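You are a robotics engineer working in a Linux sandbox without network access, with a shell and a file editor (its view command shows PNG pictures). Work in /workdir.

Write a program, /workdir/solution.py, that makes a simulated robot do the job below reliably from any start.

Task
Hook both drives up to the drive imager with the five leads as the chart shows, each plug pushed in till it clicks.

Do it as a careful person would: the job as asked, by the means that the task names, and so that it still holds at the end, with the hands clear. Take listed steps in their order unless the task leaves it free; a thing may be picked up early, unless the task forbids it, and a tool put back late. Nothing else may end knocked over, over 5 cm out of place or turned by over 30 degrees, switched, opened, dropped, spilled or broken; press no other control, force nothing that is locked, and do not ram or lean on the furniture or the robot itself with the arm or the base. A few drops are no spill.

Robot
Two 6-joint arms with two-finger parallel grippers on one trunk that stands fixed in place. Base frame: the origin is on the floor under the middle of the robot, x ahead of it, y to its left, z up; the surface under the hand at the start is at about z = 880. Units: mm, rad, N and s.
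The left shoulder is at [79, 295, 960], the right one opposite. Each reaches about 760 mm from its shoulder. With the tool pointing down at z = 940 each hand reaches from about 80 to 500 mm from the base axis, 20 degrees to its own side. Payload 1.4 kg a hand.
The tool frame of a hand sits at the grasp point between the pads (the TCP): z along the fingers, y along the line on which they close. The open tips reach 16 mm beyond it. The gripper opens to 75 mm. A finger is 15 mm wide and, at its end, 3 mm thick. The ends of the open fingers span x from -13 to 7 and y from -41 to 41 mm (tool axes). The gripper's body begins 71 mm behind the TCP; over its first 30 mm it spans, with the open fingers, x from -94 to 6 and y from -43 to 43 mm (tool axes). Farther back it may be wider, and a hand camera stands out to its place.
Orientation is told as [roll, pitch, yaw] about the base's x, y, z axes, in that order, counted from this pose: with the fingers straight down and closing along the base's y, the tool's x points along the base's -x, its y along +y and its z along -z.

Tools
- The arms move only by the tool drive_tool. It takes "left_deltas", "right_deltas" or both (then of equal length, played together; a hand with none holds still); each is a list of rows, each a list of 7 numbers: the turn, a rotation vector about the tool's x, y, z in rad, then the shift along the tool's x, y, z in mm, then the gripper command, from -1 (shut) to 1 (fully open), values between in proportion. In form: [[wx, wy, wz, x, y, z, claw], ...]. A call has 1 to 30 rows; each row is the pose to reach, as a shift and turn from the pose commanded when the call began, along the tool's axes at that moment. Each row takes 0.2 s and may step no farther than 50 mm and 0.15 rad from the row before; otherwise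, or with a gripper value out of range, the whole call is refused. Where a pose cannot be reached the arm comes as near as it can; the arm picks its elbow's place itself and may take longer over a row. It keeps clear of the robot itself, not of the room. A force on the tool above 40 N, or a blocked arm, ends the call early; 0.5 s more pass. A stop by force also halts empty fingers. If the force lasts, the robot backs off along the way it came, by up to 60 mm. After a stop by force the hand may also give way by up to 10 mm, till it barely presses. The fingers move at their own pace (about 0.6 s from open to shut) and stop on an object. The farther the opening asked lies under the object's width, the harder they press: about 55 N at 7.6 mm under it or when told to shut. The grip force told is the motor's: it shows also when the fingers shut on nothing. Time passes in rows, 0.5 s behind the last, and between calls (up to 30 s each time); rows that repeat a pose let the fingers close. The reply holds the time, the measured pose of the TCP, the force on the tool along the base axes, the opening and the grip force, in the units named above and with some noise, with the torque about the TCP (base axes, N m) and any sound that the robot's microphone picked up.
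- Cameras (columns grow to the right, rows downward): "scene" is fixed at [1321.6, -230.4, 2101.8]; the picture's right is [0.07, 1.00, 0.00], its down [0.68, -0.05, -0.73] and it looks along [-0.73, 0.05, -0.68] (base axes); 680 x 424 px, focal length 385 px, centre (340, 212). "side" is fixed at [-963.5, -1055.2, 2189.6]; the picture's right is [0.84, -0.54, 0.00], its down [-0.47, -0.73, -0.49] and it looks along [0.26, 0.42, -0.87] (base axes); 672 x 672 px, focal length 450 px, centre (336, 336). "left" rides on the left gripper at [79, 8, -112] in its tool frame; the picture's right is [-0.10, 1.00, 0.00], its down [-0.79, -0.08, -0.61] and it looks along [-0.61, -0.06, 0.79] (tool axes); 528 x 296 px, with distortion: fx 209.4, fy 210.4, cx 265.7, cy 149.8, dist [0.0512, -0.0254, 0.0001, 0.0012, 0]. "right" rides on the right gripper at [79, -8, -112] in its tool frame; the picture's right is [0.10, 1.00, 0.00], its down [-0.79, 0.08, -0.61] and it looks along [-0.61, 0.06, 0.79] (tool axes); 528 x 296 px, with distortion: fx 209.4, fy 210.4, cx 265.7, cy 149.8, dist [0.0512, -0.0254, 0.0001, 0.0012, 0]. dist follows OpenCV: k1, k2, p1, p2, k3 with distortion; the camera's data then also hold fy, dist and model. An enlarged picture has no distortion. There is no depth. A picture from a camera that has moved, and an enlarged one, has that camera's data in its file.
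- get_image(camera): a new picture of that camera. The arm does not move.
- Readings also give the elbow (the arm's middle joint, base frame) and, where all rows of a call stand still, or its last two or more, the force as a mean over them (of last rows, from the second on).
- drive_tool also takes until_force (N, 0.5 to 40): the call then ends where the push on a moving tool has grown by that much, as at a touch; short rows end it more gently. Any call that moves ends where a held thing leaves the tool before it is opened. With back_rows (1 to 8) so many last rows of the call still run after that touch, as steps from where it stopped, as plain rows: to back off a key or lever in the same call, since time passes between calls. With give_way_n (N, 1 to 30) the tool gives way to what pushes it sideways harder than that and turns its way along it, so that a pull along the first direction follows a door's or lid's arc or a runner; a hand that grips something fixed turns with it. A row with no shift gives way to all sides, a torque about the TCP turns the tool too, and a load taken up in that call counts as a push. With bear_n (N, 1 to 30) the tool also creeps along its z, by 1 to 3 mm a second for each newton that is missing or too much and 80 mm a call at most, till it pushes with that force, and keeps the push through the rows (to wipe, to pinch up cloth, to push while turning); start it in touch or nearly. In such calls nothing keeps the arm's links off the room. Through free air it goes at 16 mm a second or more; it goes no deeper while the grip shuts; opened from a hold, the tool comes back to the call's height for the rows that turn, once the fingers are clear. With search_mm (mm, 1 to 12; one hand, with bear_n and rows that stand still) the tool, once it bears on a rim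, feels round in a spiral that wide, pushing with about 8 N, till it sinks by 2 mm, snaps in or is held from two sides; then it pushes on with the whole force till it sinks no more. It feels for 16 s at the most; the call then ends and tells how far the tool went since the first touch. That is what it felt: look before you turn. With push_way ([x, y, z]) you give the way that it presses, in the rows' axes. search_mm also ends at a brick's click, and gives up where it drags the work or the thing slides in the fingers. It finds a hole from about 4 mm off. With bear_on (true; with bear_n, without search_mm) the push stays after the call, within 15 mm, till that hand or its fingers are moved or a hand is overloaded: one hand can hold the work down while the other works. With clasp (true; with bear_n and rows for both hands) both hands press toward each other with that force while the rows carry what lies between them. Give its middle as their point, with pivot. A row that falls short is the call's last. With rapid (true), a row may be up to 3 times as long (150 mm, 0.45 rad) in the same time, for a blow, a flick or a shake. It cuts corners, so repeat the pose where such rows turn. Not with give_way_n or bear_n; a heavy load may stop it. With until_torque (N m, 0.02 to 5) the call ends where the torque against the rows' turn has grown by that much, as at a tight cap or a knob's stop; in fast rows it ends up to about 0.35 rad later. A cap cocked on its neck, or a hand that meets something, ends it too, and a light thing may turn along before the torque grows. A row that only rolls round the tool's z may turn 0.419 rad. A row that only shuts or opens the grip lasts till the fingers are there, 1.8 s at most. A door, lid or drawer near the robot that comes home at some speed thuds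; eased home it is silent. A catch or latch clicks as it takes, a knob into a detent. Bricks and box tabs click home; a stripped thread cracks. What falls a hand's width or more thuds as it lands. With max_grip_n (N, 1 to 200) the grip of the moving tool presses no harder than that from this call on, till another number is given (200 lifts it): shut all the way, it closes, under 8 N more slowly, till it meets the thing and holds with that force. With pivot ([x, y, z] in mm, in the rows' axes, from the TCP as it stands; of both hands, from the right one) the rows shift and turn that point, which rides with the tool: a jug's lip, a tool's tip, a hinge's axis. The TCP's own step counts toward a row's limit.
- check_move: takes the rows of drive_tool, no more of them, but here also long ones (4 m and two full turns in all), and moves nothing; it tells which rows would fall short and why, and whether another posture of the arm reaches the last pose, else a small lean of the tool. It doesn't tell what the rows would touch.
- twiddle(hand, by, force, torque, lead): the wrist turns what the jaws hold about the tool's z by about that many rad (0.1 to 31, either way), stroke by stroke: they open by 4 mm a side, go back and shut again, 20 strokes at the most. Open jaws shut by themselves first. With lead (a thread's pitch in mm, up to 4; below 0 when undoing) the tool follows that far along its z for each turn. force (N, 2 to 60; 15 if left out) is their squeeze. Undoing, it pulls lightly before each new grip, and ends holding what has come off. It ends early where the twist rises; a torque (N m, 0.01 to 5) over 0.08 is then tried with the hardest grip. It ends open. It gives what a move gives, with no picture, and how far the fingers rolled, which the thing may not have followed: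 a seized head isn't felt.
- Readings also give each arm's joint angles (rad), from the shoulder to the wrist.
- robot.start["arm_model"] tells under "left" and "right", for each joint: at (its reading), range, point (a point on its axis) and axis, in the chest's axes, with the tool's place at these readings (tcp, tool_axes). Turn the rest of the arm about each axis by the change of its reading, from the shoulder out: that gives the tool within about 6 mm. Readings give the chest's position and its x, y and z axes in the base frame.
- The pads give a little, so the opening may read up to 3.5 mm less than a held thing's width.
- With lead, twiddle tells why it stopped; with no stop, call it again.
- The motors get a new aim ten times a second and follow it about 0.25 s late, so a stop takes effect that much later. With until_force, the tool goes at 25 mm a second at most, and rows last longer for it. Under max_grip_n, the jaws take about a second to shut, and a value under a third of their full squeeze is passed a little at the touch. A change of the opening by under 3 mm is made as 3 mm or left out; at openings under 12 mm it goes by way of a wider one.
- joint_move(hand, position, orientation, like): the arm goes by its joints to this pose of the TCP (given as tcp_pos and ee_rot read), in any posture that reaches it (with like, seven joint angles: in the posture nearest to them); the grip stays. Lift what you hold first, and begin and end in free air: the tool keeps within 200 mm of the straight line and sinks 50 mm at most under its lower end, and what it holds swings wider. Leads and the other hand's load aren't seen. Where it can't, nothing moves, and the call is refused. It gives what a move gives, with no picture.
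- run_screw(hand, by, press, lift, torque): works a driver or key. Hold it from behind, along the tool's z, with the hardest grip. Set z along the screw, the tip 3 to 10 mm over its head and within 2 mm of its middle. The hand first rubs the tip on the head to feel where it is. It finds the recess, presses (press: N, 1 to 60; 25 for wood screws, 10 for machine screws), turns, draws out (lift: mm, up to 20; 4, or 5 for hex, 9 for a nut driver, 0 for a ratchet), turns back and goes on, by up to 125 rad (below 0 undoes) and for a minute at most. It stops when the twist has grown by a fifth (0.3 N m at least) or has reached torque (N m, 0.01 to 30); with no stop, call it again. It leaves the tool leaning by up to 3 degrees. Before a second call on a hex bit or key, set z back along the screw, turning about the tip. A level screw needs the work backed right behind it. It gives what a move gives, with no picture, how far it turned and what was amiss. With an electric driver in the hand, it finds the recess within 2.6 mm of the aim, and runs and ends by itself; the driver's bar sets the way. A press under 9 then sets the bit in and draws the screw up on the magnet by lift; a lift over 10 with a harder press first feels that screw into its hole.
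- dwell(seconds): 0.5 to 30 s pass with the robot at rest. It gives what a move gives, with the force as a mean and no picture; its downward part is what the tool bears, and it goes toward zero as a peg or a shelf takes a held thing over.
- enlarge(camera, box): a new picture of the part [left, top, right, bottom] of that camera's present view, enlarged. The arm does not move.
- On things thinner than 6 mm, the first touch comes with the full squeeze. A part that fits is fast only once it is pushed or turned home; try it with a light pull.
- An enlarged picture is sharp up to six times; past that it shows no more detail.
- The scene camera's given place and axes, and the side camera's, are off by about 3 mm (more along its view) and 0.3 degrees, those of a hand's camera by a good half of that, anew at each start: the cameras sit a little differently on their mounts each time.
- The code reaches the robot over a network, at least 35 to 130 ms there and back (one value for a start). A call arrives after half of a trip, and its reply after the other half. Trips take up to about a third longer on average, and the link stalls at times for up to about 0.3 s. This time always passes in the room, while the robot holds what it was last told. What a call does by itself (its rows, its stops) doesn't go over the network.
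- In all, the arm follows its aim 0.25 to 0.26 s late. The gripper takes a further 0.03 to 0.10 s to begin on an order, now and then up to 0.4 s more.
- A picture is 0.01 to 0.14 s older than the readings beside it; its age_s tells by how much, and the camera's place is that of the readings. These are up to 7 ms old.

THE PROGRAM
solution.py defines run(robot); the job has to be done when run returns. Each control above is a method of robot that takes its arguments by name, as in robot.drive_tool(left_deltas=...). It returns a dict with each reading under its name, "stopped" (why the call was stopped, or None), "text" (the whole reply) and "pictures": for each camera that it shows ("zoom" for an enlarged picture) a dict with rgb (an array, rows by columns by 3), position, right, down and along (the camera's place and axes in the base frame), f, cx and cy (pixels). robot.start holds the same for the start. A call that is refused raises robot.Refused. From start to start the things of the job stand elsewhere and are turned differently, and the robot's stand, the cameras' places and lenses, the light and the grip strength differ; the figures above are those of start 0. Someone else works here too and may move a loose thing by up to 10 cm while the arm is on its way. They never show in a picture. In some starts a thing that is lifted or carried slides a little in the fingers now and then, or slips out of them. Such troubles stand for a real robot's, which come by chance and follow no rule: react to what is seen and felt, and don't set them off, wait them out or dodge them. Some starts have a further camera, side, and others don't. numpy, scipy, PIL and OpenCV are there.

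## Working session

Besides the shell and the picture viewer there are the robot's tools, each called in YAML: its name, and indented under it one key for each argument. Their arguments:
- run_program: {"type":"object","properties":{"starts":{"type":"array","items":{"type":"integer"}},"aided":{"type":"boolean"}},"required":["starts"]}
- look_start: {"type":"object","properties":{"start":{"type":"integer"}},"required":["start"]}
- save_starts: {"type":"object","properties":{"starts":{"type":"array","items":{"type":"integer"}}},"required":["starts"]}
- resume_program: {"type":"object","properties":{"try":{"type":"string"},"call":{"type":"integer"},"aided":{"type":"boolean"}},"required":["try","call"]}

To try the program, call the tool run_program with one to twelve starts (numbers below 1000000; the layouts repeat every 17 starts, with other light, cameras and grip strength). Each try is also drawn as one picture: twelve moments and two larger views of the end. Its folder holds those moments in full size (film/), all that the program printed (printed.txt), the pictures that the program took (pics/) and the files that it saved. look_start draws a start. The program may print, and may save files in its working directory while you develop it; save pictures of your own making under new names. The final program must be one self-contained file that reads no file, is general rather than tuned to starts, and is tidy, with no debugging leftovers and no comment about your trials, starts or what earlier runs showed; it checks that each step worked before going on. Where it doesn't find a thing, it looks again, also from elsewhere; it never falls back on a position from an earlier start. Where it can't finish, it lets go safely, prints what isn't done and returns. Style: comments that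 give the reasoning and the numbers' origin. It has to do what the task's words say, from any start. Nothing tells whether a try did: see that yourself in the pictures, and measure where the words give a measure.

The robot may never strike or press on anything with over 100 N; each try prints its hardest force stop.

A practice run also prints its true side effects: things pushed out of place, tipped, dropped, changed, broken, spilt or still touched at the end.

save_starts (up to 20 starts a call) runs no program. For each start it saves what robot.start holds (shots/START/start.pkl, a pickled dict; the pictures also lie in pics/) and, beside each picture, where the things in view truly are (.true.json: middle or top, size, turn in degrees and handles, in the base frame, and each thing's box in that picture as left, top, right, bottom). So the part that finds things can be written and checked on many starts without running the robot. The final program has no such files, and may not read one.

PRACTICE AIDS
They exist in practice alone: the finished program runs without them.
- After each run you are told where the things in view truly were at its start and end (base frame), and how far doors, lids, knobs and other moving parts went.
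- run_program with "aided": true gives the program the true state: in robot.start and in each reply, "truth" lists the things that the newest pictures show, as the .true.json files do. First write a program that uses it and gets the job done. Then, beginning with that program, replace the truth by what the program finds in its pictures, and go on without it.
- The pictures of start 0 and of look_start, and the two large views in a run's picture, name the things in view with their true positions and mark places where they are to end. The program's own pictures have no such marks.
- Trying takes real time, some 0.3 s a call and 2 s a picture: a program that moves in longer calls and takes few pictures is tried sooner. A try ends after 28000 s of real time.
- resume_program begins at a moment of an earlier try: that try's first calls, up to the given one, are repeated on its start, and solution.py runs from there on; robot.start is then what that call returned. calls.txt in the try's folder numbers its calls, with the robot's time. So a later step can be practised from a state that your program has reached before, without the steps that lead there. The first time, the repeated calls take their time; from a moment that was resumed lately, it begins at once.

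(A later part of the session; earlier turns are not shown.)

```bash
cd /workdir; wc -l solution.py src/*.py; grep -v '  cal' runs/019_start8/log.txt | cut -c1-210
```

```text
  1387 solution.py
   111 src/a_geom.py
   152 src/b2_plug.py
   156 src/b3_plan.py
   216 src/b_view.py
   243 src/c_arm.py
   254 src/d_skill.py
    58 src/dbg.py
   197 src/e_job.py
  2774 total
labels left 486.0 -4.0 -0.0499999999999996 0.490402735587395
labels right 490.0 32.0 -0.07499999999999962 0.3771086603992497
===== ('imager target data', 'target data')
calibrate failed None
17 seen blue (-94,87,-7) [18] | green (-74,34,-5) (-80,-21,-5) [300, 300] | red (-106,-154,-8) (-96,-99,-8) [300, 300]
20 seen blue (-94,87,-7) [18] | green (-74,34,-5) (-80,-21,-5) [300, 300] | red (-106,-154,-8) (-96,-99,-8) [300, 300] | yellow (113,-381,27) (87,-331,26) [300, 156]
26 seen blue (-86,143,-8) (-94,87,-7) [300, 300] | green (-81,-21,-5) (-75,34,-7) [300, 300] | red (-107,-155,-9) (-97,-99,-9) [300, 300] | yellow (113,-381,27) (87,-331,26) [300, 162]
   check: left hand would fall short: row 2, 3 (row 2: the arm would meet the robot's body; short by 85.0 mm and 0.0 rad; another posture of the arm reaches the
   check: left hand would fall short: row 2 (row 2: the arm would meet the robot's body; short by 69.0 mm and 0.0 rad; another posture of the arm reaches the la
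CARRY red [-102.55 -127.5 ] by left at [-238.77 -136.53] longer 186.0 lean 0.0 to 336.0 cost 46 99
   cord offset [0. 0.]
33    down left [-238.9 -137.5   22.5] [-29.8  -0.1  -0.2] cmd-read [-1.   0.3 -8.6] dq [  2  17   4 -17   1   1] F [-0.3 -0.2 -0.2] M [0.02 0.02 0.03] w 22.3 0.1  
34    shut left [-239.1 -137.3   21.6] [-29.8  -0.1  -0.1] cmd-read [-0.8  0.1 -7.7] dq [  1  15   3 -16   0   1] F [-1.1  1.6  0.3] M [ 0.03  0.01 -0.01] w 2.1 59.5  
38    laid left [-240.2  335.6   28.4] [-90.2  -0.1   0.3] cmd-read [-2.7  0.5 -5.6] dq [ -2  27  12 -33   2   1] F [-0.5  0.3  0.8] M [ 0.   -0.01 -0.03] w 2.1 59.2  
calibrate failed None
47 seen blue (-94,87,-6) [42] | green (-75,34,-5) (-80,-21,-5) [300, 300]
50 seen blue (-94,87,-6) [42] | green (-75,34,-5) (-80,-21,-5) [300, 300] | yellow (87,-332,26) (113,-382,27) [264, 240]
56 seen blue (-95,87,-8) (-87,143,-8) [300, 300] | green (-81,-21,-5) (-76,34,-6) [300, 300] | yellow (87,-332,26) (113,-382,27) [162, 72]
CARRY blue [-91.71 115.64] by right at [-241.64  132.24] longer 150.0 lean 0.0 to -160.0 cost 0 0
   cord offset [-0.99  0.17]
60    down right [-241.3  134.9   21.8] [80.1 -0.4  0. ] cmd-read [-0.1 -1.9 -7.8] dq [  0  10  12 -15   2  -3] F [-1.3 -2.5  1.4] M [ 0.02 -0.06  0.03] w 22.1 0.1  
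61    shut right [-240.7  135.2   21.6] [79.9 -0.4 -0.2] cmd-read [-0.7 -2.2 -7.6] dq [  0   7  18 -17  -2  -5] F [-0.4  0.7  3.6] M [-0.01  0.01  0.01] w 1.9 59.2  
64    laid right [-222.1 -160.2   24. ] [90.1 -0.1 -0.1] cmd-read [-0.9  0.2 -1.1] dq [ 3  4  0 -2  0  5] F [1.3 0.2 0.1] M [0.01 0.01 0.07] w 1.9 59.3  
calibrate failed None
74 seen blue (-70,-125,1) (-70,-195,-3) [300, 300] | green (-80,-21,-5) (-75,34,-5) [300, 300]
PLUG blue [ -70.9 -125.7    5.6] ypr [ 1.2 -0.7 -2.4] to -92 tilt 0.5
   hover [ -70.7 -124.8    7.4] ypr [ 1.3 -0.6 -0.7] 0.9807692307692307
77    down right [ -78.3 -122.3   20.9] [  1.2 -28.9   0.1] cmd-read [-1.5 -1.3 -1.6] dq [-1  1  6 -4 -2 -2] F [ 1.5 -0.1 -0.3] M [ 0.03  0.03 -0.01] w 25.0 0.1  
78    shut right [ -78.4 -122.6   20.7] [  1.1 -28.7   0.2] cmd-read [-1.4 -1.  -1.4] dq [ 1  1  6 -5  2 -1] F [-0.8  0.   1.8] M [-0.04 -0.01 -0.02] w 14.1 59.4  
    in hand [-1.  -0.2 15.5] ypr [-179.5  -27.2  179.5] 0.86
    tip [-11.   -0.3   0.6] ypr [-0.4 -0.7  0.4]
    in hand [-0.9 -0.  15.8] ypr [-179.5  -27.2  179.9] 0.9
    tip [1.9 1.  1. ] ypr [ 0.1 -0.4  0.2]
   push 14 None None
    in hand [-1.  -0.  15.8] ypr [-179.5  -27.1  179.4] 0.88
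    tip [1.9 1.  1. ] ypr [-0.   0.1 -0.4]
   push 18 None None
    in hand [-1.1 -0.1 15.9] ypr [-179.4  -27.2  179.7] 0.89
    tip [2.1 0.9 0.9] ypr [ 0.1 -0.2  0.2]
   push 22 None None
    in hand [-1.2 -0.1 16. ] ypr [-179.5  -27.   179.4] 0.89
    tip [2.2 1.  1.2] ypr [-0.  -0.1 -0.2]
STOP stopped in row 9 (right hand): the arm was blocked; the commanded pose is now the measured one
   push 26 None stopped in row 9 (right hand): the arm was blocked; the commanded pose is now the measured one
    in hand [-1.2 -0.1 15.7] ypr [-179.   -26.7  179.4] 0.78
    tip [-7.  -3.3 -2.4] ypr [-0.6  1.5  0.1]
   aim [1.99 2.96]
    in hand [-1.2  0.  16. ] ypr [-179.8  -27.1  179.4] 0.92
    tip [2.1 0.  3.1] ypr [-0.4 -2.7 -0.4]
    in hand [-1.   0.  15.9] ypr [-179.9  -27.1  179.8] 0.92
    tip [1.9 2.7 4.3] ypr [ 0.5 -1.6 -0.6]
   aim [0.37 0.56]
    in hand [-1.1 -0.1 16.1] ypr [-179.5  -27.1  179.5] 0.86
    tip [2.  2.8 4.3] ypr [-1.1 -3.   0.2]
    in hand [-1.   0.  16.1] ypr [-179.6  -27.1  179.6] 0.91
    tip [2.5 4.9 1.8] ypr [ 0.7 -1.2 -0.3]
   aim [-2.03 -0.5 ]
    in hand [-0.9 -0.  15.9] ypr [-179.5  -27.2  179.7] 0.89
    tip [1.8 2.5 5.8] ypr [-0.5 -3.1  0.8]
    in hand [-1.  0. 16.] ypr [-179.5  -27.   179.8] 0.91
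    tip [1.9 2.5 1.3] ypr [ 0.7 -1.1 -0.1]
   aim [-3.55 -1.29]
    in hand [-1.1  0.  16.1] ypr [-179.6  -27.2  179.9] 0.93
    tip [2.  0.8 2.4] ypr [-0.1 -2.7  0.6]
    in hand [-1.   0.1 16.1] ypr [-179.6  -27.1  179.6] 0.92
    tip [2.2 0.5 1.3] ypr [ 0.4 -1.1 -0.5]
   push 14 None None
    in hand [-1.   0.  16.2] ypr [-179.5  -27.1  179.7] 0.9
    tip [2.1 0.6 1.1] ypr [ 0.5 -0.9 -0.3]
   push 18 None None
    in hand [-1.1  0.  16.2] ypr [-179.4  -27.   180. ] 0.88
    tip [2.1 0.5 1.1] ypr [ 0.7 -1.6  0.3]
STOP stopped in row 9 (right hand): the arm was blocked; the commanded pose is now the measured one
   push 22 None stopped in row 9 (right hand): the arm was blocked; the commanded pose is now the measured one
    in hand [-1.1 -0.  15.8] ypr [-179.3  -26.6  179.9] 0.84
    tip [-3.8 -2.7 -1. ] ypr [ 0.5 -0.4 -0. ]
   aim [-1.92 -0.68]
    in hand [-1.  -0.  15.7] ypr [-179.3  -26.5 -179.7] 0.87
    tip [ 0.5 -2.2 -0.6] ypr [-0.5 -2.9  0.7]
    in hand [-0.9  0.1 16.1] ypr [-179.9  -27.3 -179.5] 0.93
    tip [ 2.  -0.7  0.7] ypr [ 0.9 -0.1 -0.9]
   push 14 None None
    in hand [-0.9  0.1 16.1] ypr [-179.8  -27.4 -179.7] 0.94
    tip [ 3.6 -0.4 -1.2] ypr [ 0.2 -0.6 -0.2]
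   push 18 None None
    in hand [-1.1  0.1 16.3] ypr [-179.7  -27.  -179.9] 0.93
    tip [ 8.3 -0.2 -1. ] ypr [ 0.1 -2.1 -0.2]
   push 22 snap None
    in hand [-1.1  0.1 16.4] ypr [-179.8  -27.1  180. ] 0.91
    tip [10.2 -0.2 -1.1] ypr [ 0.1 -1.7  0.1]
RESYNC [-15.5   -1.44  -4.67]
129 seen blue (-64,-194,-30) [300] | green (-81,-21,-6) (-75,34,-5) [300, 300]
PLUG blue [ -64.5 -194.7    5.6] ypr [-30.8  -0.7  -3.9] to -229.0 tilt 0.5
   hover [ -65.7 -196.6    6.4] ypr [-31.   -0.2   0.3] 0.9905660377358491
132    down right [ -72.2 -192.    20.2] [-31.3 -28.7   0.5] cmd-read [-1.1  0.5 -1.9] dq [ 4  7 -2  2  4  2] F [0.  0.2 0.5] M [0.04 0.01 0.01] w 24.8 0.1  
133    shut right [ -72.2 -192.4   20.2] [-31.2 -28.8   0.2] cmd-read [-1.1  1.  -1.8] dq [ 3  6 -1  1  0  3] F [-0.1 -0.5  0.8] M [ 0.   -0.03  0.03] w 14.1 59.2  
    in hand [-0.4 -0.  16.1] ypr [-179.2  -26.9  179.4] 0.79
    tip [-11.9  -1.9   4.2] ypr [-0.7 -1.6 -0.3]
    in hand [ 0.1  0.  15.8] ypr [-179.6  -27.6  179. ] 0.86
    tip [ 3.  -0.2 -1. ] ypr [ 0.2  0.4 -0.5]
   push 14 None None
    in hand [ 0.3  0.  15.4] ypr [-179.5  -27.6  178.8] 0.86
    tip [ 6.9 -0.3 -0.4] ypr [-0.1 -0.8  0.2]
   push 18 snap None
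    in hand [ 0.6 -0.  15. ] ypr [-179.6  -27.8  179.1] 0.89
    tip [ 8.6 -0.3 -0.3] ypr [-0.2 -1.1  0.7]
===== ('source serial', 'imager source serial')
calibrate failed None
151 seen green (-74,35,-5) (-81,-20,-5) [300, 300]
PLUG green [-81.  -20.8   5.5] ypr [-5.9 -0.1 -1.6] to 3 tilt 0.5
   hover [-70.5 -26.9   6.3] ypr [-5.1 -2.1 -0.3] 0.7653061224489796
154    down left [-79.8 -26.5  25. ] [ -5.8 -28.7  -0. ] cmd-read [ 1.3  0.5 -7. ] dq [ -2  20  -4 -13   4  10] F [0.  0.2 0.6] M [ 0.01  0.   -0.01] w 21.6 0.1  
calibrate failed None
163 seen green (-74,35,-5) (-80,-20,-5) [300, 300]
PLUG green [-81.  -20.8   5.5] ypr [-5.1  0.2 -1.8] to 3 tilt 0.5
   hover [-71.6 -26.8   6.7] ypr [-5.1 -1.9  1.3] 0.8163265306122449
166    down left [-77.2 -26.   25.6] [ -5.1 -28.9  -0.1] cmd-read [ 0.   0.7 -7.3] dq [ -2  19   0 -13  -2   1] F [-0.6 -0.1  1.4] M [0.02 0.02 0.04] w 22.3 0.0  
calibrate failed None
175 seen green (-74,34,-5) (-81,-21,-6) [300, 300]
   check: left hand would fall short: row 2 (row 2: the arm would meet the robot's body; short by 42.0 mm and 0.0 rad; another posture of the arm reaches the la
CARRY green [-77.93   6.95] by right at [-225.4    24.82] longer 150.0 lean 0.0 to 88.0 cost 0 18
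   cord offset [-4.44  0.71]
181    down right [-231.1   26.3   18.1] [80.7 -0.2 -0.3] cmd-read [-1.8 -1.4 -4.1] dq [ 1  7  7 -9 -5 -2] F [0.1 0.1 1.6] M [ 0.03 -0.01 -0.02] w 22.1 0.0  
182    shut right [-231.5   26.7   18.1] [80.7 -0.5 -0.1] cmd-read [-1.4 -1.8 -4.1] dq [ 2  8  5 -5  1 -1] F [0.1 0.5 1.7] M [-0.01  0.04  0.01] w 2.1 59.2  
185    laid right [-221.    86.1   20.5] [90.1  0.4  0.1] cmd-read [-2.   1.9  2.6] dq [ 5 -8  4 -3 -2  6] F [ 1.1  2.8 -0.8] M [-0.05  0.   -0.01] w 2.1 59.2  
calibrate failed None
194 seen green (-68,49,-2) [132]
197 seen green (-68,49,-2) [132] | yellow (11,377,30) [0]
203 seen green (-76,146,14) (-69,48,-2) [300, 300] | red (-64,358,-5) [108] | red (-112,277,-20) [66] | yellow (11,376,30) (-14,427,25) [300, 300]
PLUG green [-76.6 146.9   5.5] ypr [15.  -0.3 -1.9] to 177.0 tilt 0.5
   hover [-75.9 147.8   7.4] ypr [15.2 -0.5  0.7] 0.8282828282828283
206    down left [-85.3 147.   26.1] [ 14.9 -28.8  -0.2] cmd-read [ 0.   0.5 -6.9] dq [ -1  24   0 -18   3   5] F [ 0.3 -0.4  0.7] M [0.01 0.06 0.01] w 22.3 0.0  
```

```bash
cd /workdir && ls && wc -l src/*.py && cat src/a_geom.py src/b_view.py
```

```text
b.sh
ba.py
ba0.pkl
ba1.pkl
ba2.py
cal.py
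dev.py
lib.py
mont.py
pics
runs
sfm.pkl
sfm.py
shots
solution.py
src
start0
t1.py
t2.py
t3.py
t4.py
v
x1.py
x2.py
x3.py
x4.py
x_base.py
  111 src/a_geom.py
  152 src/b2_plug.py
  156 src/b3_plan.py
  216 src/b_view.py
  243 src/c_arm.py
  254 src/d_skill.py
   58 src/dbg.py
  197 src/e_job.py
 1387 total
import itertools

import cv2
import numpy as np
from scipy import ndimage
from scipy.spatial.transform import Rotation

# ---------------------------------------------------------------- poses (4 x 4, mm)


def pose(rot=np.eye(3), pos=(0, 0, 0)):
    T = np.eye(4)
    T[:3, :3], T[:3, 3] = rot, pos
    return T


def turn(axes, angles):
    return Rotation.from_euler(axes, angles).as_matrix()


def shift(x=0, y=0, z=0):
    return pose(pos=(x, y, z))


def twist(v):
    """The pose that a rotation vector and a shift (6 numbers) stand for."""
    return pose(Rotation.from_rotvec(v[:3]).as_matrix(), v[3:])


def untwist(T):
    return np.r_[Rotation.from_matrix(T[:3, :3]).as_rotvec(), T[:3, 3]]


def inv(T):
    return pose(T[:3, :3].T, -T[:3, :3].T @ T[:3, 3])


def apply(T, points):
    return np.asarray(points, float) @ T[:3, :3].T + T[:3, 3]


def heading(T):
    return np.arctan2(T[1, 0], T[0, 0])


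def wrap(angle):
    return (angle + np.pi) % (2 * np.pi) - np.pi


DOWN = np.diag([-1.0, 1.0, -1.0])  # the tool's axes with the fingers straight down


def tool_pose(pos, yaw, tilt):
    """Fingers closing level, leaning forward by tilt, the hand facing yaw."""
    return pose(turn("ZY", [yaw, -tilt]) @ DOWN, pos)


# ---------------------------------------------------------------- the arm's geometry

# Link lengths from the joint axes in robot.start["arm_model"].
SHOULDER_OUT, UPPER_ARM, FOREARM, WRIST_LINK = 20.0, 264.0, 252.3, 74.0
FOREARM_CRANK = 0.24                     # the elbow reads this with the arm straight
WRIST_IN_TOOL = np.array([-44.1, 0.0, -166.3])
# The joints' ranges with a little to spare (the first is kept to the front); the straight arm
# is 516 mm long.
JOINT_LOW = np.array([-1.3, -1.48, 0.1, -1.48, 0.1, -2.0])
JOINT_HIGH = np.array([1.45, 2.0, 2.99, 1.48, 3.04, 2.0])
MOST_STRETCH = 505.0


def arm_root(sign):
    return np.array([60.0, 300.0 * sign, 960.0])


def arm_frames(sign, q):
    """The tool's pose, and a point and the direction of each joint's axis (base frame)."""
    swing = turn("z", -sign * q[0])
    points = [arm_root(sign), arm_root(sign) + swing[:, 0] * SHOULDER_OUT]
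    angles = q[1], q[1] + q[2] - FOREARM_CRANK, q[1] + q[2] + q[3]
    for length, angle in zip((UPPER_ARM, FOREARM, WRIST_LINK), angles):
        points.append(points[-1] + swing @ [length * np.sin(angle), 0, length * np.cos(angle)])
    pitched = swing @ turn("y", angles[2] - np.pi)
    rot = pitched @ turn("XZ", [sign * (q[4] - np.pi / 2), sign * q[5]]) @ DOWN
    axes = [(0, 0, -sign)] + [swing[:, 1]] * 3 + [sign * pitched[:, 0], -sign * rot[:, 2]]
    return pose(rot, points[-1] - rot @ WRIST_IN_TOOL), np.array(points + points[-1:]), np.array(axes)


def forward(sign, q):
    return arm_frames(sign, q)[0]


def inverse(sign, T):
    """The joint angles for a tool pose, and how far the arm is stretched for it (mm)."""
    wrist = apply(T, WRIST_IN_TOOL) - arm_root(sign)
    swing = np.arctan2(wrist[1], wrist[0])
    pitch, lean, roll = Rotation.from_matrix(turn("z", -swing) @ T[:3, :3] @ DOWN).as_euler("YXZ")
    out = np.hypot(*wrist[:2]) - SHOULDER_OUT + WRIST_LINK * np.sin(pitch)
    up = wrist[2] + WRIST_LINK * np.cos(pitch)
    stretch = np.hypot(out, up)
    bend = np.arccos(np.clip((stretch**2 - UPPER_ARM**2 - FOREARM**2) / (2 * UPPER_ARM * FOREARM), -1, 1))
    lift = np.arctan2(out, up) - np.arctan2(FOREARM * np.sin(bend), UPPER_ARM + FOREARM * np.cos(bend))
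    elbow = bend + FOREARM_CRANK
    return np.array([-sign * swing, lift, elbow, np.pi + pitch - lift - elbow,
                     np.pi / 2 + sign * lean, sign * roll]), stretch


def jacobian(sign, q, point):
    """Turn (rad) and shift (mm) of a point that rides on the tool, for each joint's turn."""
    _, points, axes = arm_frames(sign, q)
    return np.c_[axes, np.cross(axes, point - points)].T


# ---------------------------------------------------------------- pictures and edge fitting


class View:
    """An enlarged (hence undistorted) picture and the pose of its camera."""

    def __init__(self, picture, camera, mat=None):
        self.rgb = picture["rgb"].astype(np.float32)
        self.f, self.centre = picture["f"], np.array([picture["cx"], picture["cy"]])
        self.size = np.array(self.rgb.shape[1::-1])
        self.camera = camera
        self.soft = cv2.GaussianBlur(self.rgb, (0, 0), 0.7)
        self.mat = mat_hue(self.soft) if mat is None else mat
        self.maps = colour_maps(self.soft, self.mat)

    def pixels(self, in_camera):
        return self.centre + self.f * in_camera[..., :2] / np.maximum(in_camera[..., 2:], 1.0)

    def project(self, points):
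        return self.pixels(apply(inv(self.camera), points))

    def on_level(self, uv, z):
        """Where these pixels' rays meet the level z; nowhere (nan) if they don't."""
        rays = np.append((uv - self.centre) / self.f, np.ones(uv.shape[:-1] + (1,)), axis=-1)
        rays = rays @ self.camera[:3, :3].T
        depth = (z - self.camera[2, 3]) / np.where(rays[..., 2:] < -0.05, rays[..., 2:], np.nan)
        return self.camera[:3, 3] + rays * depth

    def covered_by(self, solids):
        """A mask of the pixels that these convex solids (their corners) fill."""
        mask = np.zeros(self.size[::-1], np.uint8)
        for corners in solids:
            points = apply(inv(self.camera), corners)
            if points[:, 2].max() > 1:
                uv = np.clip(self.pixels(points), -9999, 9999).astype(np.int32)
                cv2.fillConvexPoly(mask, cv2.convexHull(uv), 1)
        return mask.astype(np.float32)

    def inside(self, uv, margin=3):
        return np.all((uv > margin) & (uv < self.size - margin), axis=-1)


def camera_pose(picture):
    axes = np.array([picture["right"], picture["down"], picture["along"]]).T
    return pose(Rotation.from_matrix(axes).as_matrix(), picture["position"])


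def sample(image, uv):
    """Bilinear look-up; a pixel's middle lies at a half."""
    grid = (uv.reshape(len(uv), -1, 2) - 0.5).astype(np.float32)
    values = cv2.remap(image, grid, None, cv2.INTER_LINEAR, borderMode=cv2.BORDER_REPLICATE)
    return values.reshape(uv.shape[:-1] + image.shape[2:])


def rises(image, uv, normal, reach, span=0.5):
    """The image's rise over twice span pixels, every half pixel along each point's normal."""
    steps = np.arange(-np.ceil(reach), np.ceil(reach) + 0.1, 0.5)[:, None]
    ahead, behind = (sample(image, uv[:, None] + normal[:, None] * (steps + d)) for d in (span, -span))
    return ahead - behind


def nearest_peaks(rise):
    """Where each row of rises peaks (pixels from its middle), the near peak preferred, and how high."""
    steps = (np.arange(rise.shape[1]) - rise.shape[1] // 2) / 2
    k = np.clip((rise * np.exp(-0.5 * (steps / steps[-1]) ** 2)).argmax(1), 1, len(steps) - 2)
    a, b, c = (rise[np.arange(len(k)), k + i] for i in (-1, 0, 1))
    return steps[k] + 0.5 * np.clip(0.5 * (a - c) / np.minimum(a - 2 * b + c, -1e-6), -1, 1), b


def normal_flow(view, points, normal):
    """Pixels moved along the normal for a small twist of points given in the camera's frame."""
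    depth = points[:, 2:]
    grad = view.f / depth * np.c_[normal, -(normal * points[:, :2]).sum(1) / depth[:, 0]]
    return np.c_[np.cross(points, grad), grad]


# ---------------------------------------------------------------- the devices

# The bench frame has its origin on the bench under the middle of the imager's front, x into
# the devices, y to the left, z up. The sizes below were measured by fitting edges in many
# hand-camera pictures at once.
SOCKET_Z, IMAGER_TOP, DRIVE_TOP, DRIVE_Y = 37.5, 55.9, 52.8, 215.0
HOLE = {"power": (20.4, 4.7), "data": (11.7, 4.2), "serial": (8.7, 7.2)}
SOCKETS = {
    "source power": DRIVE_Y + 34, "source data": DRIVE_Y - 5, "source serial": DRIVE_Y - 38,
    "imager source power": 90, "imager source data": 43, "imager source serial": 3,
    "imager target power": -45, "imager target data": -92,
    "target power": -DRIVE_Y + 30, "target data": -DRIVE_Y - 14}
# The SOURCE and TARGET labels on top: colour, middle, depth and width.
LABELS = [("red", (34.4, 46.6, IMAGER_TOP), 19.0, 128.6), ("blue", (34.4, -67.3, IMAGER_TOP), 19.0, 87.2),
          ("red", (36.6, DRIVE_Y, DRIVE_TOP), 25.7, 80.0), ("blue", (36.6, -DRIVE_Y, DRIVE_TOP), 25.7, 80.0)]


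def block(x, y, z):
    """The corners of a box with these three ranges."""
    return np.array([(a, b, c) for a in x for b in y for c in z], float)


# The imager, and the drives with their straps.
DEVICES = [block((0, 90), (-120, 120), (0, IMAGER_TOP))] + [
    solid + (0, y, 0) for y in (DRIVE_Y, -DRIVE_Y)
    for solid in (block((0, 147), (-51, 51), (0, DRIVE_TOP)), block((58, 77), (-58, 58), (0, 58)))]


def labels_in(view):
    """Where the row of labels lies in the view's frame: x, y, yaw, and how well it matches (to 1)."""
    cell, corner = 4.0, np.array([150.0, -700.0])
    x, y = np.meshgrid(corner[0] + cell * np.arange(200), corner[1] + cell * np.arange(350), indexing="ij")
    uv = view.project(np.dstack([x, y, np.full(x.shape, IMAGER_TOP)]))
    plans = {c: cv2.GaussianBlur(sample(view.maps[c], uv) * view.inside(uv), (0, 0), 1.2) for c in ("red", "blue")}
    best = (0, 0, 0, -np.inf)
    for yaw in np.arange(-0.5, 0.51, 0.025):
        score = np.zeros(x.shape)
        for colour, middle, depth, width in LABELS:
            for along in np.arange(-width / 2 + 6, width / 2, 12):
                for across, weight in ((0, 1), (-depth, -1)):
                    step = turn("z", yaw) @ np.add(middle, (across, along, 0)) / cell
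                    score += weight / 32 * np.roll(plans[colour], -np.round(step[:2]).astype(int), (0, 1))
        k = score.argmax()
        best = max(best, (x.flat[k], y.flat[k], yaw, score.flat[k]), key=lambda found: found[3])
    return best


def device_edges():
    """Points on the devices' sharp edges, the edges' directions and the way to the lighter side."""
    rows = []

    def line(a, b, lighter):
        a, b = np.array(a, float), np.array(b, float)
        length = np.linalg.norm(b - a)
        for t in np.linspace(1.2, length - 1.2, max(3, int(length / 3))):
            rows.append([*(a + (b - a) * t / length), *((b - a) / length), *lighter])

    def dark_patch(middle, u, v):
        middle, u, v = (np.array(w, float) for w in (middle, u, v))
        for along, across in ((u, v), (u, -v), (v, u), (v, -u)):
            line(middle + across - along, middle + across + along, across / np.linalg.norm(across))

    for name, y in SOCKETS.items():
        width, height = HOLE[name.split()[-1]]
        dark_patch((0, y, SOCKET_Z), (0, width / 2, 0), (0, 0, height / 2))
    for _, middle, depth, width in LABELS:
        dark_patch(middle, (depth / 2, 0, 0), (0, width / 2, 0))
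    dark_patch((70.3, -73.3, IMAGER_TOP), (12.7, 0, 0), (0, 35.3, 0))    # display
    line((0, -112, 3.8), (0, 112, 3.8), (0, 0, 1))                       # foot of the white case
    for y in (DRIVE_Y, -DRIVE_Y):
        for z, lighter in ((28.6, 1), (46.9, -1), (DRIVE_TOP, 1)):       # socket plate, lid
            line((0, y - 47, z), (0, y + 47, z), (0, 0, lighter))
        for side in (1, -1):
            line((0, y + 49 * side, 30), (0, y + 49 * side, 46), (0, -side, 0))
    return np.split(np.array(rows), 3, axis=1)


EDGE_AT, EDGE_ALONG, EDGE_LIGHTER = device_edges()


def device_edges_in(view, camera, hidden, margin=3):
    """The device edges that a camera at this pose shows: points in its frame, pixels, normals."""
    to_camera = inv(camera)
    points = apply(to_camera, EDGE_AT)
    uv = view.pixels(points)
    along, lighter = (view.pixels(apply(to_camera, EDGE_AT + 0.1 * d)) - uv
                      for d in (EDGE_ALONG, EDGE_LIGHTER))
    normal = along[:, ::-1] * [1, -1] / (np.linalg.norm(along, axis=1, keepdims=True) + 1e-9)
    normal *= np.sign((normal * lighter).sum(1, keepdims=True))
    facing = np.where(EDGE_AT[:, 0] > 0, camera[2, 3] - EDGE_AT[:, 2], -camera[0, 3])
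    keep = (points[:, 2] > 30) & view.inside(uv, margin) & (facing > 0.2 * np.linalg.norm(points, axis=1))
    if margin > 0:
        keep &= sample(hidden, uv) < 0.5
    return points[keep], uv[keep], normal[keep]


def fit_devices(view, spread, hidden):
    """Refine view.camera on the devices' edges. spread is the covariance of its error (a twist in
    its own frame). Gives the camera's pose, what the edges tell of it (an information matrix) and
    the share of the edges that were found; None if too few are in view."""
    light = cv2.GaussianBlur(view.rgb.min(2), (0, 0), 0.8)
    light = np.sqrt(light) * 16   # evens out the contrast between the white case and the dark drives
    stiffness = np.linalg.inv(spread)
    points, uv, normal = device_edges_in(view, view.camera, hidden)
    if len(uv) < 25:
        return None
    # The expected error is mostly a shift of the picture, so that is searched first.
    flows = [normal_flow(view, points, np.tile(e, (len(uv), 1))) for e in np.eye(2)]
    span = 3 + 3 * np.sqrt(max(np.median(np.einsum("ni,ij,nj->n", J, spread, J)) for J in flows))
    step = max(1.0, span / 25)
    grad_v, grad_u = np.gradient(cv2.GaussianBlur(light, (0, 0), step))
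    grad_u, grad_v = grad_u * (1 - hidden), grad_v * (1 - hidden)
    shifts = np.stack(np.meshgrid(*[np.arange(-span, span + 0.1, step)] * 2), -1).reshape(-1, 2)
    roll_range = 2.5 * np.sqrt(spread[2, 2])
    best = (-np.inf,)
    for roll in np.linspace(-roll_range, roll_range, 1 + 2 * int(roll_range / 0.02)) if roll_range > 0.02 else [0]:
        rolled = view.pixels(points @ turn("z", roll).T)
        u, v = np.clip(rolled[:, None] + shifts, 0, view.size - 1).astype(int).transpose(2, 0, 1)
        rise = grad_u[v, u] * normal[:, :1] + grad_v[v, u] * normal[:, 1:]
        score = np.clip(rise * step, -10, 10).sum(0)
        if score.max() > best[0]:
            best = score.max(), rolled + shifts[score.argmax()] - uv
    J = np.vstack(flows)
    weight = 4.0 / len(J) / step**2
    error = -np.linalg.solve(weight * J.T @ J + stiffness, weight * J.T @ best[1].T.ravel())
    for reach in (4 * step + 2, 2 * step + 3, step + 3, 3, 2.5, 2.5):
        points, uv, normal = device_edges_in(view, view.camera @ twist(error), hidden)
        if len(uv) < 25:
            return None
        offset, slope = nearest_peaks(rises(light, uv, normal, reach + 0.5))
        J, change = -normal_flow(view, points, normal), np.zeros(6)
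        for _ in range(4):
            miss = offset - J @ change
            weight = (slope > 5) / (1 + (miss / (reach / 5)) ** 2) ** 2 / (reach / 3) ** 2
            told = J.T @ (J * weight[:, None])
            change = np.linalg.solve(told + stiffness, J.T @ (weight * offset) - stiffness @ error)
        error = untwist(twist(error) @ twist(change))
    return view.camera @ twist(error), told, np.mean((slope > 5) & (np.abs(miss) < 0.7))
```

```bash
cd /workdir && cat src/b2_plug.py src/b3_plan.py
```

```text
# ---------------------------------------------------------------- the plugs

# A plug's frame lies in the middle of its body, x toward its tip, z across its flat faces.
KIND = {"yellow": "power", "red": "data", "blue": "data", "green": "serial"}
WIDTH = {"power": 24.0, "data": 15.0, "serial": 12.0}
TIP = {"power": (19.2, 3.5), "data": (10.5, 3.2), "serial": (7.5, 6.0)}
HALF_BODY, THICKNESS, TIP_LENGTH, BOOT_LENGTH, CHAMFER = 14.0, 11.0, 7.0, 8.0, 1.5
BOOT_RADII, CORD_RADIUS = (4.0, 3.0), 2.0
# The way from the mat's hue to each lead's, and how far along it a pixel is half in.
HUE = {"blue": ((-0.2, 0.98), 0.16), "green": ((-0.6, -0.8), 0.36),
       "red": ((0.99, 0.1), 0.62), "yellow": ((0.1, -0.99), 0.62)}


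def hue_of(rgb):
    """ln(red / green) and ln(blue / green): shade doesn't change them, a colour cast only adds to them."""
    return np.log((rgb[..., ::2] + 6.0) / (rgb[..., 1:2] + 6.0))


def mat_hue(rgb):
    """The hue that this camera gives the blue mat, which fills most of the picture's upper third."""
    hue = hue_of(rgb[:len(rgb) // 3]).reshape(-1, 2)
    middle = np.array([-0.19, 0.10])
    for radius in (0.2, 0.1, 0.05):
        near = np.linalg.norm(hue - middle, axis=1) < radius
        middle = np.median(hue[near], axis=0) if near.any() else middle
    return middle.astype(np.float32)


def colour_maps(rgb, mat):
    """How surely (0 to 1) each pixel has each lead's colour, is black, or shows the mat."""
    hue = hue_of(rgb) - mat
    a, b = hue[..., 0], hue[..., 1]
    sector = {"blue": b > 0.6 * a, "green": (a < 0) & (b < 0.2 * a),
              "red": b > -0.7 * a, "yellow": (a > 0) & (b < -0.9 * a)}
    maps = {colour: np.clip(hue @ np.array(way, np.float32) / half - 0.5, 0, 1) * sector[colour]
            for colour, (way, half) in HUE.items()}
    maps["mat"] = np.clip(2 - np.hypot(a, b) / 0.06, 0, 1)
    bare = maps["mat"] > 0.5
    level = np.median(rgb[bare].max(1)) if bare.mean() > 0.05 else 130.0
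    maps["black"] = np.clip(np.log(level / (rgb.max(2) + 1)) - 0.3, 0, 1).astype(np.float32)
    return maps


def plug_parts(kind):
    """The corners of three convex solids: boot, body and tip."""
    signs = np.array([(x, y, z) for x in (-1, 1) for y in (-1, 1) for z in (-1, 1)])
    half = np.array([HALF_BODY, WIDTH[kind] / 2, THICKNESS / 2])
    body = np.vstack([signs * (half - CHAMFER * (1 - e)) for e in np.eye(3)])
    tip = signs * np.r_[TIP_LENGTH, TIP[kind]] / 2 + [HALF_BODY + TIP_LENGTH / 2, 0, 0]
    boot = np.array([(x, r * np.cos(a), r * np.sin(a)) for a in np.arange(10) * np.pi / 5
                     for x, r in zip((-HALF_BODY, -HALF_BODY - BOOT_LENGTH), BOOT_RADII)])
    return boot, body, tip


PARTS = {kind: plug_parts(kind) for kind in WIDTH}
# How unsure a guess is of a plug that lies flat, and of one on its side (rad and mm).
ON_BENCH = [np.diag(np.array(s) ** 2) for s in ([0.1, 0.06, 0.3, 5, 5, 1.5], [0.1, 0.3, 0.06, 5, 1.5, 5])]


def plug_outline(view, plug, kind):
    """Points on the plug's visible outlines (its own frame), their pixels, the inward normals
    there, and which of them belong to the coloured body."""
    to_camera = inv(view.camera) @ plug
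    eye = inv(to_camera)[:3, 3]
    order = (0, 1, 2) if eye[0] < -HALF_BODY else (2, 1, 0) if eye[0] > HALF_BODY else (1, 0, 2)
    mm = view.f / max(to_camera[2, 3], 1)
    found, nearer = [], []
    for k in order:
        corners = PARTS[kind][k]
        uv = view.pixels(apply(to_camera, corners))
        ring = cv2.convexHull(uv.astype(np.float32), returnPoints=False).ravel()
        side = uv[np.roll(ring, -1)] - uv[ring]
        length = np.linalg.norm(side, axis=1) + 1e-9
        inward = side[:, ::-1] * [-1, 1] / length[:, None]
        ends = np.cumsum(length)
        run = np.arange(0.5 * mm, ends[-1], mm)
        i = np.searchsorted(ends, run)
        share = ((ends[i] - run) / length[i])[:, None]
        points = corners[ring][i] * share + corners[np.roll(ring, -1)][i] * (1 - share)
        pixels = view.pixels(apply(to_camera, points))
        keep = points[:, 0] > -HALF_BODY - BOOT_LENGTH + 0.5       # the cord leaves there
        for start, normal in nearer:
            keep &= ((pixels[:, None] - start) * normal).sum(2).min(1) < -0.5 * mm
        nearer.append((uv[ring], inward))
        found.append(np.c_[points, pixels, inward[i], np.full(len(i), k == 1)][keep])
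    points, pixels, inward, coloured = np.split(np.vstack(found), [3, 5, 7], axis=1)
    return points, pixels, inward, coloured[:, 0] > 0


def fit_plug(view, colour, plug, spread, reach_mm=3.0):
    """Refine a plug's pose on its outlines. spread is the covariance of the guess's error (a twist
    in its own frame). Gives the pose and the share of the outline that was found."""
    stiffness, error = np.linalg.inv(spread), np.zeros(6)
    mm = view.f / max(apply(inv(view.camera), plug[:3, 3])[2], 1)
    noise = max(0.5, 0.15 * mm)
    for reach in np.maximum(mm * np.geomspace(reach_mm, 0.6, 6), 2.0):
        now = plug @ twist(error)
        points, uv, inward, coloured = plug_outline(view, now, KIND[colour])
        # The maps tell which edge is the plug's, the picture itself tells exactly where it is.
        gate = np.where(coloured[:, None], *(rises(view.maps[c], uv, inward, reach, 2) for c in (colour, "black")))
        contrast = np.linalg.norm(rises(view.soft, uv, inward, reach), axis=2)
        offset, rise = nearest_peaks(np.clip(2 * gate - 0.2, 0, 1) * np.sqrt(contrast))
        usable = view.inside(uv) & (rise > 0.8)
        to_camera = inv(view.camera) @ now
        grad = normal_flow(view, apply(to_camera, points), inward)[:, 3:] @ to_camera[:3, :3]
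        J, change = np.c_[np.cross(points, grad), grad], np.zeros(6)
        for scale in np.array([2.0, 1.4, 1.0, 1.0]) * max(reach / 4, noise):
            miss = offset - J @ change
            weight = usable / (1 + (miss / scale) ** 2) ** 2 / scale**2 / 3
            change = np.linalg.solve(J.T @ (J * weight[:, None]) + stiffness,
                                     J.T @ (weight * offset) - stiffness @ error)
        error = untwist(twist(error) @ twist(change))
    return plug @ twist(error), np.mean(usable & (np.abs(miss) < 2.2 * noise))


def lying(x, y, yaw, kind, on_side=False):
    """The pose of a plug that rests on the bench."""
    return pose(turn("ZX", [yaw, on_side * np.pi / 2]), (x, y, (WIDTH[kind] if on_side else THICKNESS) / 2))


def cord_leaves(view, colour, plug):
    """How much more of the lead's colour lies behind the boot than ahead of the tip (-1 to 1)."""
    def most(x):
        across = [[(x * (HALF_BODY + 8 + d), y, -1) for y in np.linspace(-d, d, 7) / 2] for d in (3, 5, 8, 11)]
        return sample(view.maps[colour], view.project(apply(plug, across))).max(1).mean()
    return most(-1) - most(1)


def plug_at(view, colour, near, slack=11):
    """The plug of this colour that lies within slack (mm) of a point: its pose and how well it fits."""
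    kind, mm = KIND[colour], view.f / apply(inv(view.camera), near)[2]
    maps = [cv2.GaussianBlur(view.maps[c], (0, 0), 0.8 * mm) for c in (colour, "black")]
    shifts = np.stack(np.meshgrid(*[np.arange(-slack, slack + 0.1, 1.6)] * 2), -1).reshape(-1, 2) * mm
    guesses = []
    for yaw in np.arange(24) * np.pi / 12:
        plug = lying(*near[:2], yaw, kind)
        _, uv, inward, coloured = plug_outline(view, plug, kind)
        inner, outer = (np.where(coloured[:, None], *(sample(m, (uv + d * mm * inward)[:, None] + shifts) for m in maps))
                        for d in (1.5, -1.5))
        score = (inner - outer).mean(0)
        middle = view.on_level(view.project(plug[:3, 3]) + shifts[score.argmax()], plug[2, 3])
        if np.isfinite(middle).all():
            guesses.append((score.max() + 0.2 * cord_leaves(view, colour, lying(*middle[:2], yaw, kind)), yaw, middle))
    best = (None, 0.0)
    if guesses:
        _, yaw, middle = max(guesses, key=lambda guess: guess[0])
        for on_side in (False, True):
            plug, share = fit_plug(view, colour, lying(*middle[:2], yaw, kind, on_side), ON_BENCH[on_side], 4)
            if share - 0.08 * on_side > best[1]:
                best = plug, share
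    return best


# ---------------------------------------------------------------- what lies on the bench

CELL = 1.5
GRID = np.dstack(np.meshgrid(np.arange(-310, 290, CELL), np.arange(-520, 560, CELL), indexing="ij"))
COARSEST = 3.0                           # mm a pixel at which a cord can still be seen
CORD_LENGTH, STRIDE = 300.0, 6.0         # from boot to boot, and the step in which it is traced
UPSTAND_Y = -470.0                       # the board that stands 40 mm beyond the mat's right edge


def cells_in(x, y):
    """A mask of the plan's cells within these two ranges."""
    return (GRID[..., 0] > x[0]) & (GRID[..., 0] < x[1]) & (GRID[..., 1] > y[0]) & (GRID[..., 1] < y[1])


def read_plan(plan, points):
    cells = (np.asarray(points)[..., :2] - GRID[0, 0]) / CELL
    return ndimage.map_coordinates(plan, np.moveaxis(cells, -1, 0), order=1, mode="nearest")


def disc(radius):
    return cv2.getStructuringElement(cv2.MORPH_ELLIPSE, (2 * round(radius / CELL) + 1,) * 2)


def distance_to(mask):
    return ndimage.distance_transform_edt(~mask) * CELL if mask.any() else np.full(mask.shape, 999.0)


class Loose:
    """A lead with one or two plugs lying on the bench, and the cord as traced from each."""

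    def __init__(self, colour, plugs, cords):
        self.colour, self.plugs, self.cords = colour, plugs, cords
        bodies = [apply(plug, [(x, y * WIDTH[KIND[colour]] / 2, 0) for x in (-14, 0, 18) for y in (-1, 0, 1)])
                  for plug in plugs]
        self.points = np.vstack([*cords, *(body[:, :2] for body in bodies)])
        self.middle = np.mean([plug[:2, 3] for plug in plugs], axis=0)

    def gap_to(self, points):
        return np.linalg.norm(np.asarray(points)[..., None, :2] - self.points, axis=-1).min(-1)

    def lies_in(self, x, y):
        return np.any(np.all((self.points > (x[0], y[0])) & (self.points < (x[1], y[1])), axis=1))


class Plan:
    """The bench from above, put together from the sharpest pictures of each place."""

    def __init__(self, seated):
        self.seated = seated             # the corners of the plugs that are in their sockets
        self.views, self.source = [], np.zeros(GRID.shape[:2], int)
        self.grain = np.full(GRID.shape[:2], COARSEST, np.float32)
        self.maps = {name: np.zeros_like(self.grain) for name in (*HUE, "mat")}

    def add(self, view, hidden):
        hidden = cv2.dilate(np.maximum(hidden, view.covered_by(DEVICES + self.seated)), np.ones((5, 5)))
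        for name in self.maps:
            view.maps[name] *= 1 - hidden
        points = apply(inv(view.camera), np.insert(GRID, 2, CORD_RADIUS, axis=2))
        uv = view.pixels(points)
        seen = view.inside(uv) & (points[..., 2] > 20) & (sample(hidden, uv) < 0.5)
        grain = np.sqrt(np.maximum(points[..., 2], 0) ** 3 / view.camera[2, 3]) / view.f
        # A plug is cut off at a picture's border, so another picture is preferred there.
        grain = np.minimum(grain + 1.0 * (distance_to(~seen) < 25), np.maximum(grain, COARSEST - 0.1))
        better = seen & (grain < self.grain)
        self.grain[better], self.source[better] = grain[better], len(self.views)
        for name, plan in self.maps.items():
            plan[better] = sample(view.maps[name], uv)[better]
        self.views.append(view)
        self.seen = self.grain < COARSEST
        # The mat with the leads on it: 25 mm fill even two plugs side by side; its rim is left out.
        bare = np.uint8((self.maps["mat"] > 0.5) | ~self.seen)
        self.mat = self.seen & (cv2.erode(cv2.dilate(bare, disc(25)), disc(29)) > 0)

    def heights(self):
        """How high what stands on each cell reaches, with 4 mm to spare all round."""
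        tall = self.seen & ~self.mat & cells_in((-200, 999), (UPSTAND_Y + 50, 999))
        heights = np.where(tall | (GRID[..., 1] < UPSTAND_Y), 340.0, 0.0).astype(np.float32)
        for corners in DEVICES + self.seated:
            x, y, z = np.sort(corners, axis=0)[[0, -1]].T
            heights = np.maximum(heights, np.float32(z[1] + 4) * cells_in(x, y))
        return cv2.dilate(heights, disc(4))

    def plugs(self, colour):
        """The plugs of this colour that lie on the mat, the best seen first."""
        # Only a plug's body holds a disc of 4.2 mm radius: the cords are 4 mm thick.
        room = distance_to(self.maps[colour] * self.mat < 0.5)
        found = []
        for _ in range(8):
            cell = np.unravel_index(room.argmax(), room.shape)
            if room[cell] < 4.2:
                break
            near, view = np.linalg.norm(GRID - GRID[cell], axis=2) < 14, self.views[self.source[cell]]
            middle = view.project(np.append(GRID[near & (room > 0.8 * room[cell])].mean(0), CORD_RADIUS))
            plug, share = plug_at(view, colour, view.on_level(middle, THICKNESS / 2))
            room[near] = 0
            if share > 0.55 and all(np.linalg.norm((plug - other)[:3, 3]) > 8 for _, other in found):
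                found.append((share, plug))
                room[np.linalg.norm(GRID - plug[:2, 3], axis=2) < 16] = 0
        return [plug for _, plug in sorted(found, key=lambda pair: -pair[0])]

    def follow(self, colour, plug):
        """The cord from this plug's boot on, as far as it can be seen: the best of many paths
        that grow by a stride at a time, keep to its colour and bend little."""
        ridge = np.where(self.mat, np.minimum(cv2.GaussianBlur(self.maps[colour], (0, 0), 0.8), 0.8) - 0.15, -0.03)
        paths = apply(plug, [[(-HALF_BODY - BOOT_LENGTH, 0, 0)]])[..., :2]
        ways, scores, bends = np.array([heading(plug) + np.pi]), np.zeros(1), np.linspace(-0.4, 0.4, 9)
        best = 0.0, paths[0]
        for _ in range(int(CORD_LENGTH / STRIDE)):
            ways = (ways[:, None] + bends).ravel()
            parent = np.repeat(np.arange(len(paths)), len(bends))
            step = STRIDE * np.c_[np.cos(ways), np.sin(ways)]
            ends = paths[parent, -1] + step
            scores = ((scores[:, None] - 1.5 * bends**2).ravel()
                      + (read_plan(ridge, ends) + read_plan(ridge, ends - step / 2)) / 2)
            order = np.argsort(-scores)
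            _, first = np.unique(np.round(np.c_[ends / 2, ways / 0.15])[order], axis=0, return_index=True)
            keep = order[np.sort(first)[:300]]
            paths = np.append(paths[parent[keep]], ends[keep, None], axis=1)
            ways, scores = ways[keep], scores[keep]
            if scores[0] > best[0]:
                best = scores[0], paths[0]
        return best[1]

    def loose(self, colour):
        """The leads of this colour that have a plug on the mat."""
        traced = sorted(((plug, self.follow(colour, plug)) for plug in self.plugs(colour)), key=lambda t: -len(t[1]))
        leads = []
        while traced:
            plug, cord = traced.pop(0)
            # Two plugs are of one lead if the cords traced from them meet.
            gaps = [np.linalg.norm(cord[:, None] - other, axis=2).min() for _, other in traced]
            partner = [traced.pop(np.argmin(gaps))] if gaps and min(gaps) < 60 else []
            leads.append(Loose(colour, *zip((plug, cord), *partner)))
        return leads

    def clearance(self, but=None):
        """Each cell's distance to the nearest lead, loose or plugged in, but for one."""
        taken = np.zeros(GRID.shape[:2], bool)
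        for colour in HUE:
            cells = (self.maps[colour] > 0.3) & self.mat
            if but and colour == but.colour:
                cells[cells] = but.gap_to(GRID[cells]) > 16
            taken |= cells
        for corners in self.seated:
            taken |= cells_in(*np.sort(corners, axis=0)[[0, -1]].T[:2])
        return distance_to(taken)

    def lies_on(self, upper, lower):
        """Whether one lead hides more of another, along that one's middle line, than the other way round."""
        def hides(a, b):
            line = np.vstack([cord[:-1] + np.diff(cord, axis=0) * t for cord in b.cords for t in np.arange(4) / 4])
            line = line[a.gap_to(line) < 8]
            return np.clip(read_plan(self.maps[a.colour] - self.maps[b.colour], line) - 0.2, 0, 1).sum()
        return hides(upper, lower) > 0.3 + hides(lower, upper)
```

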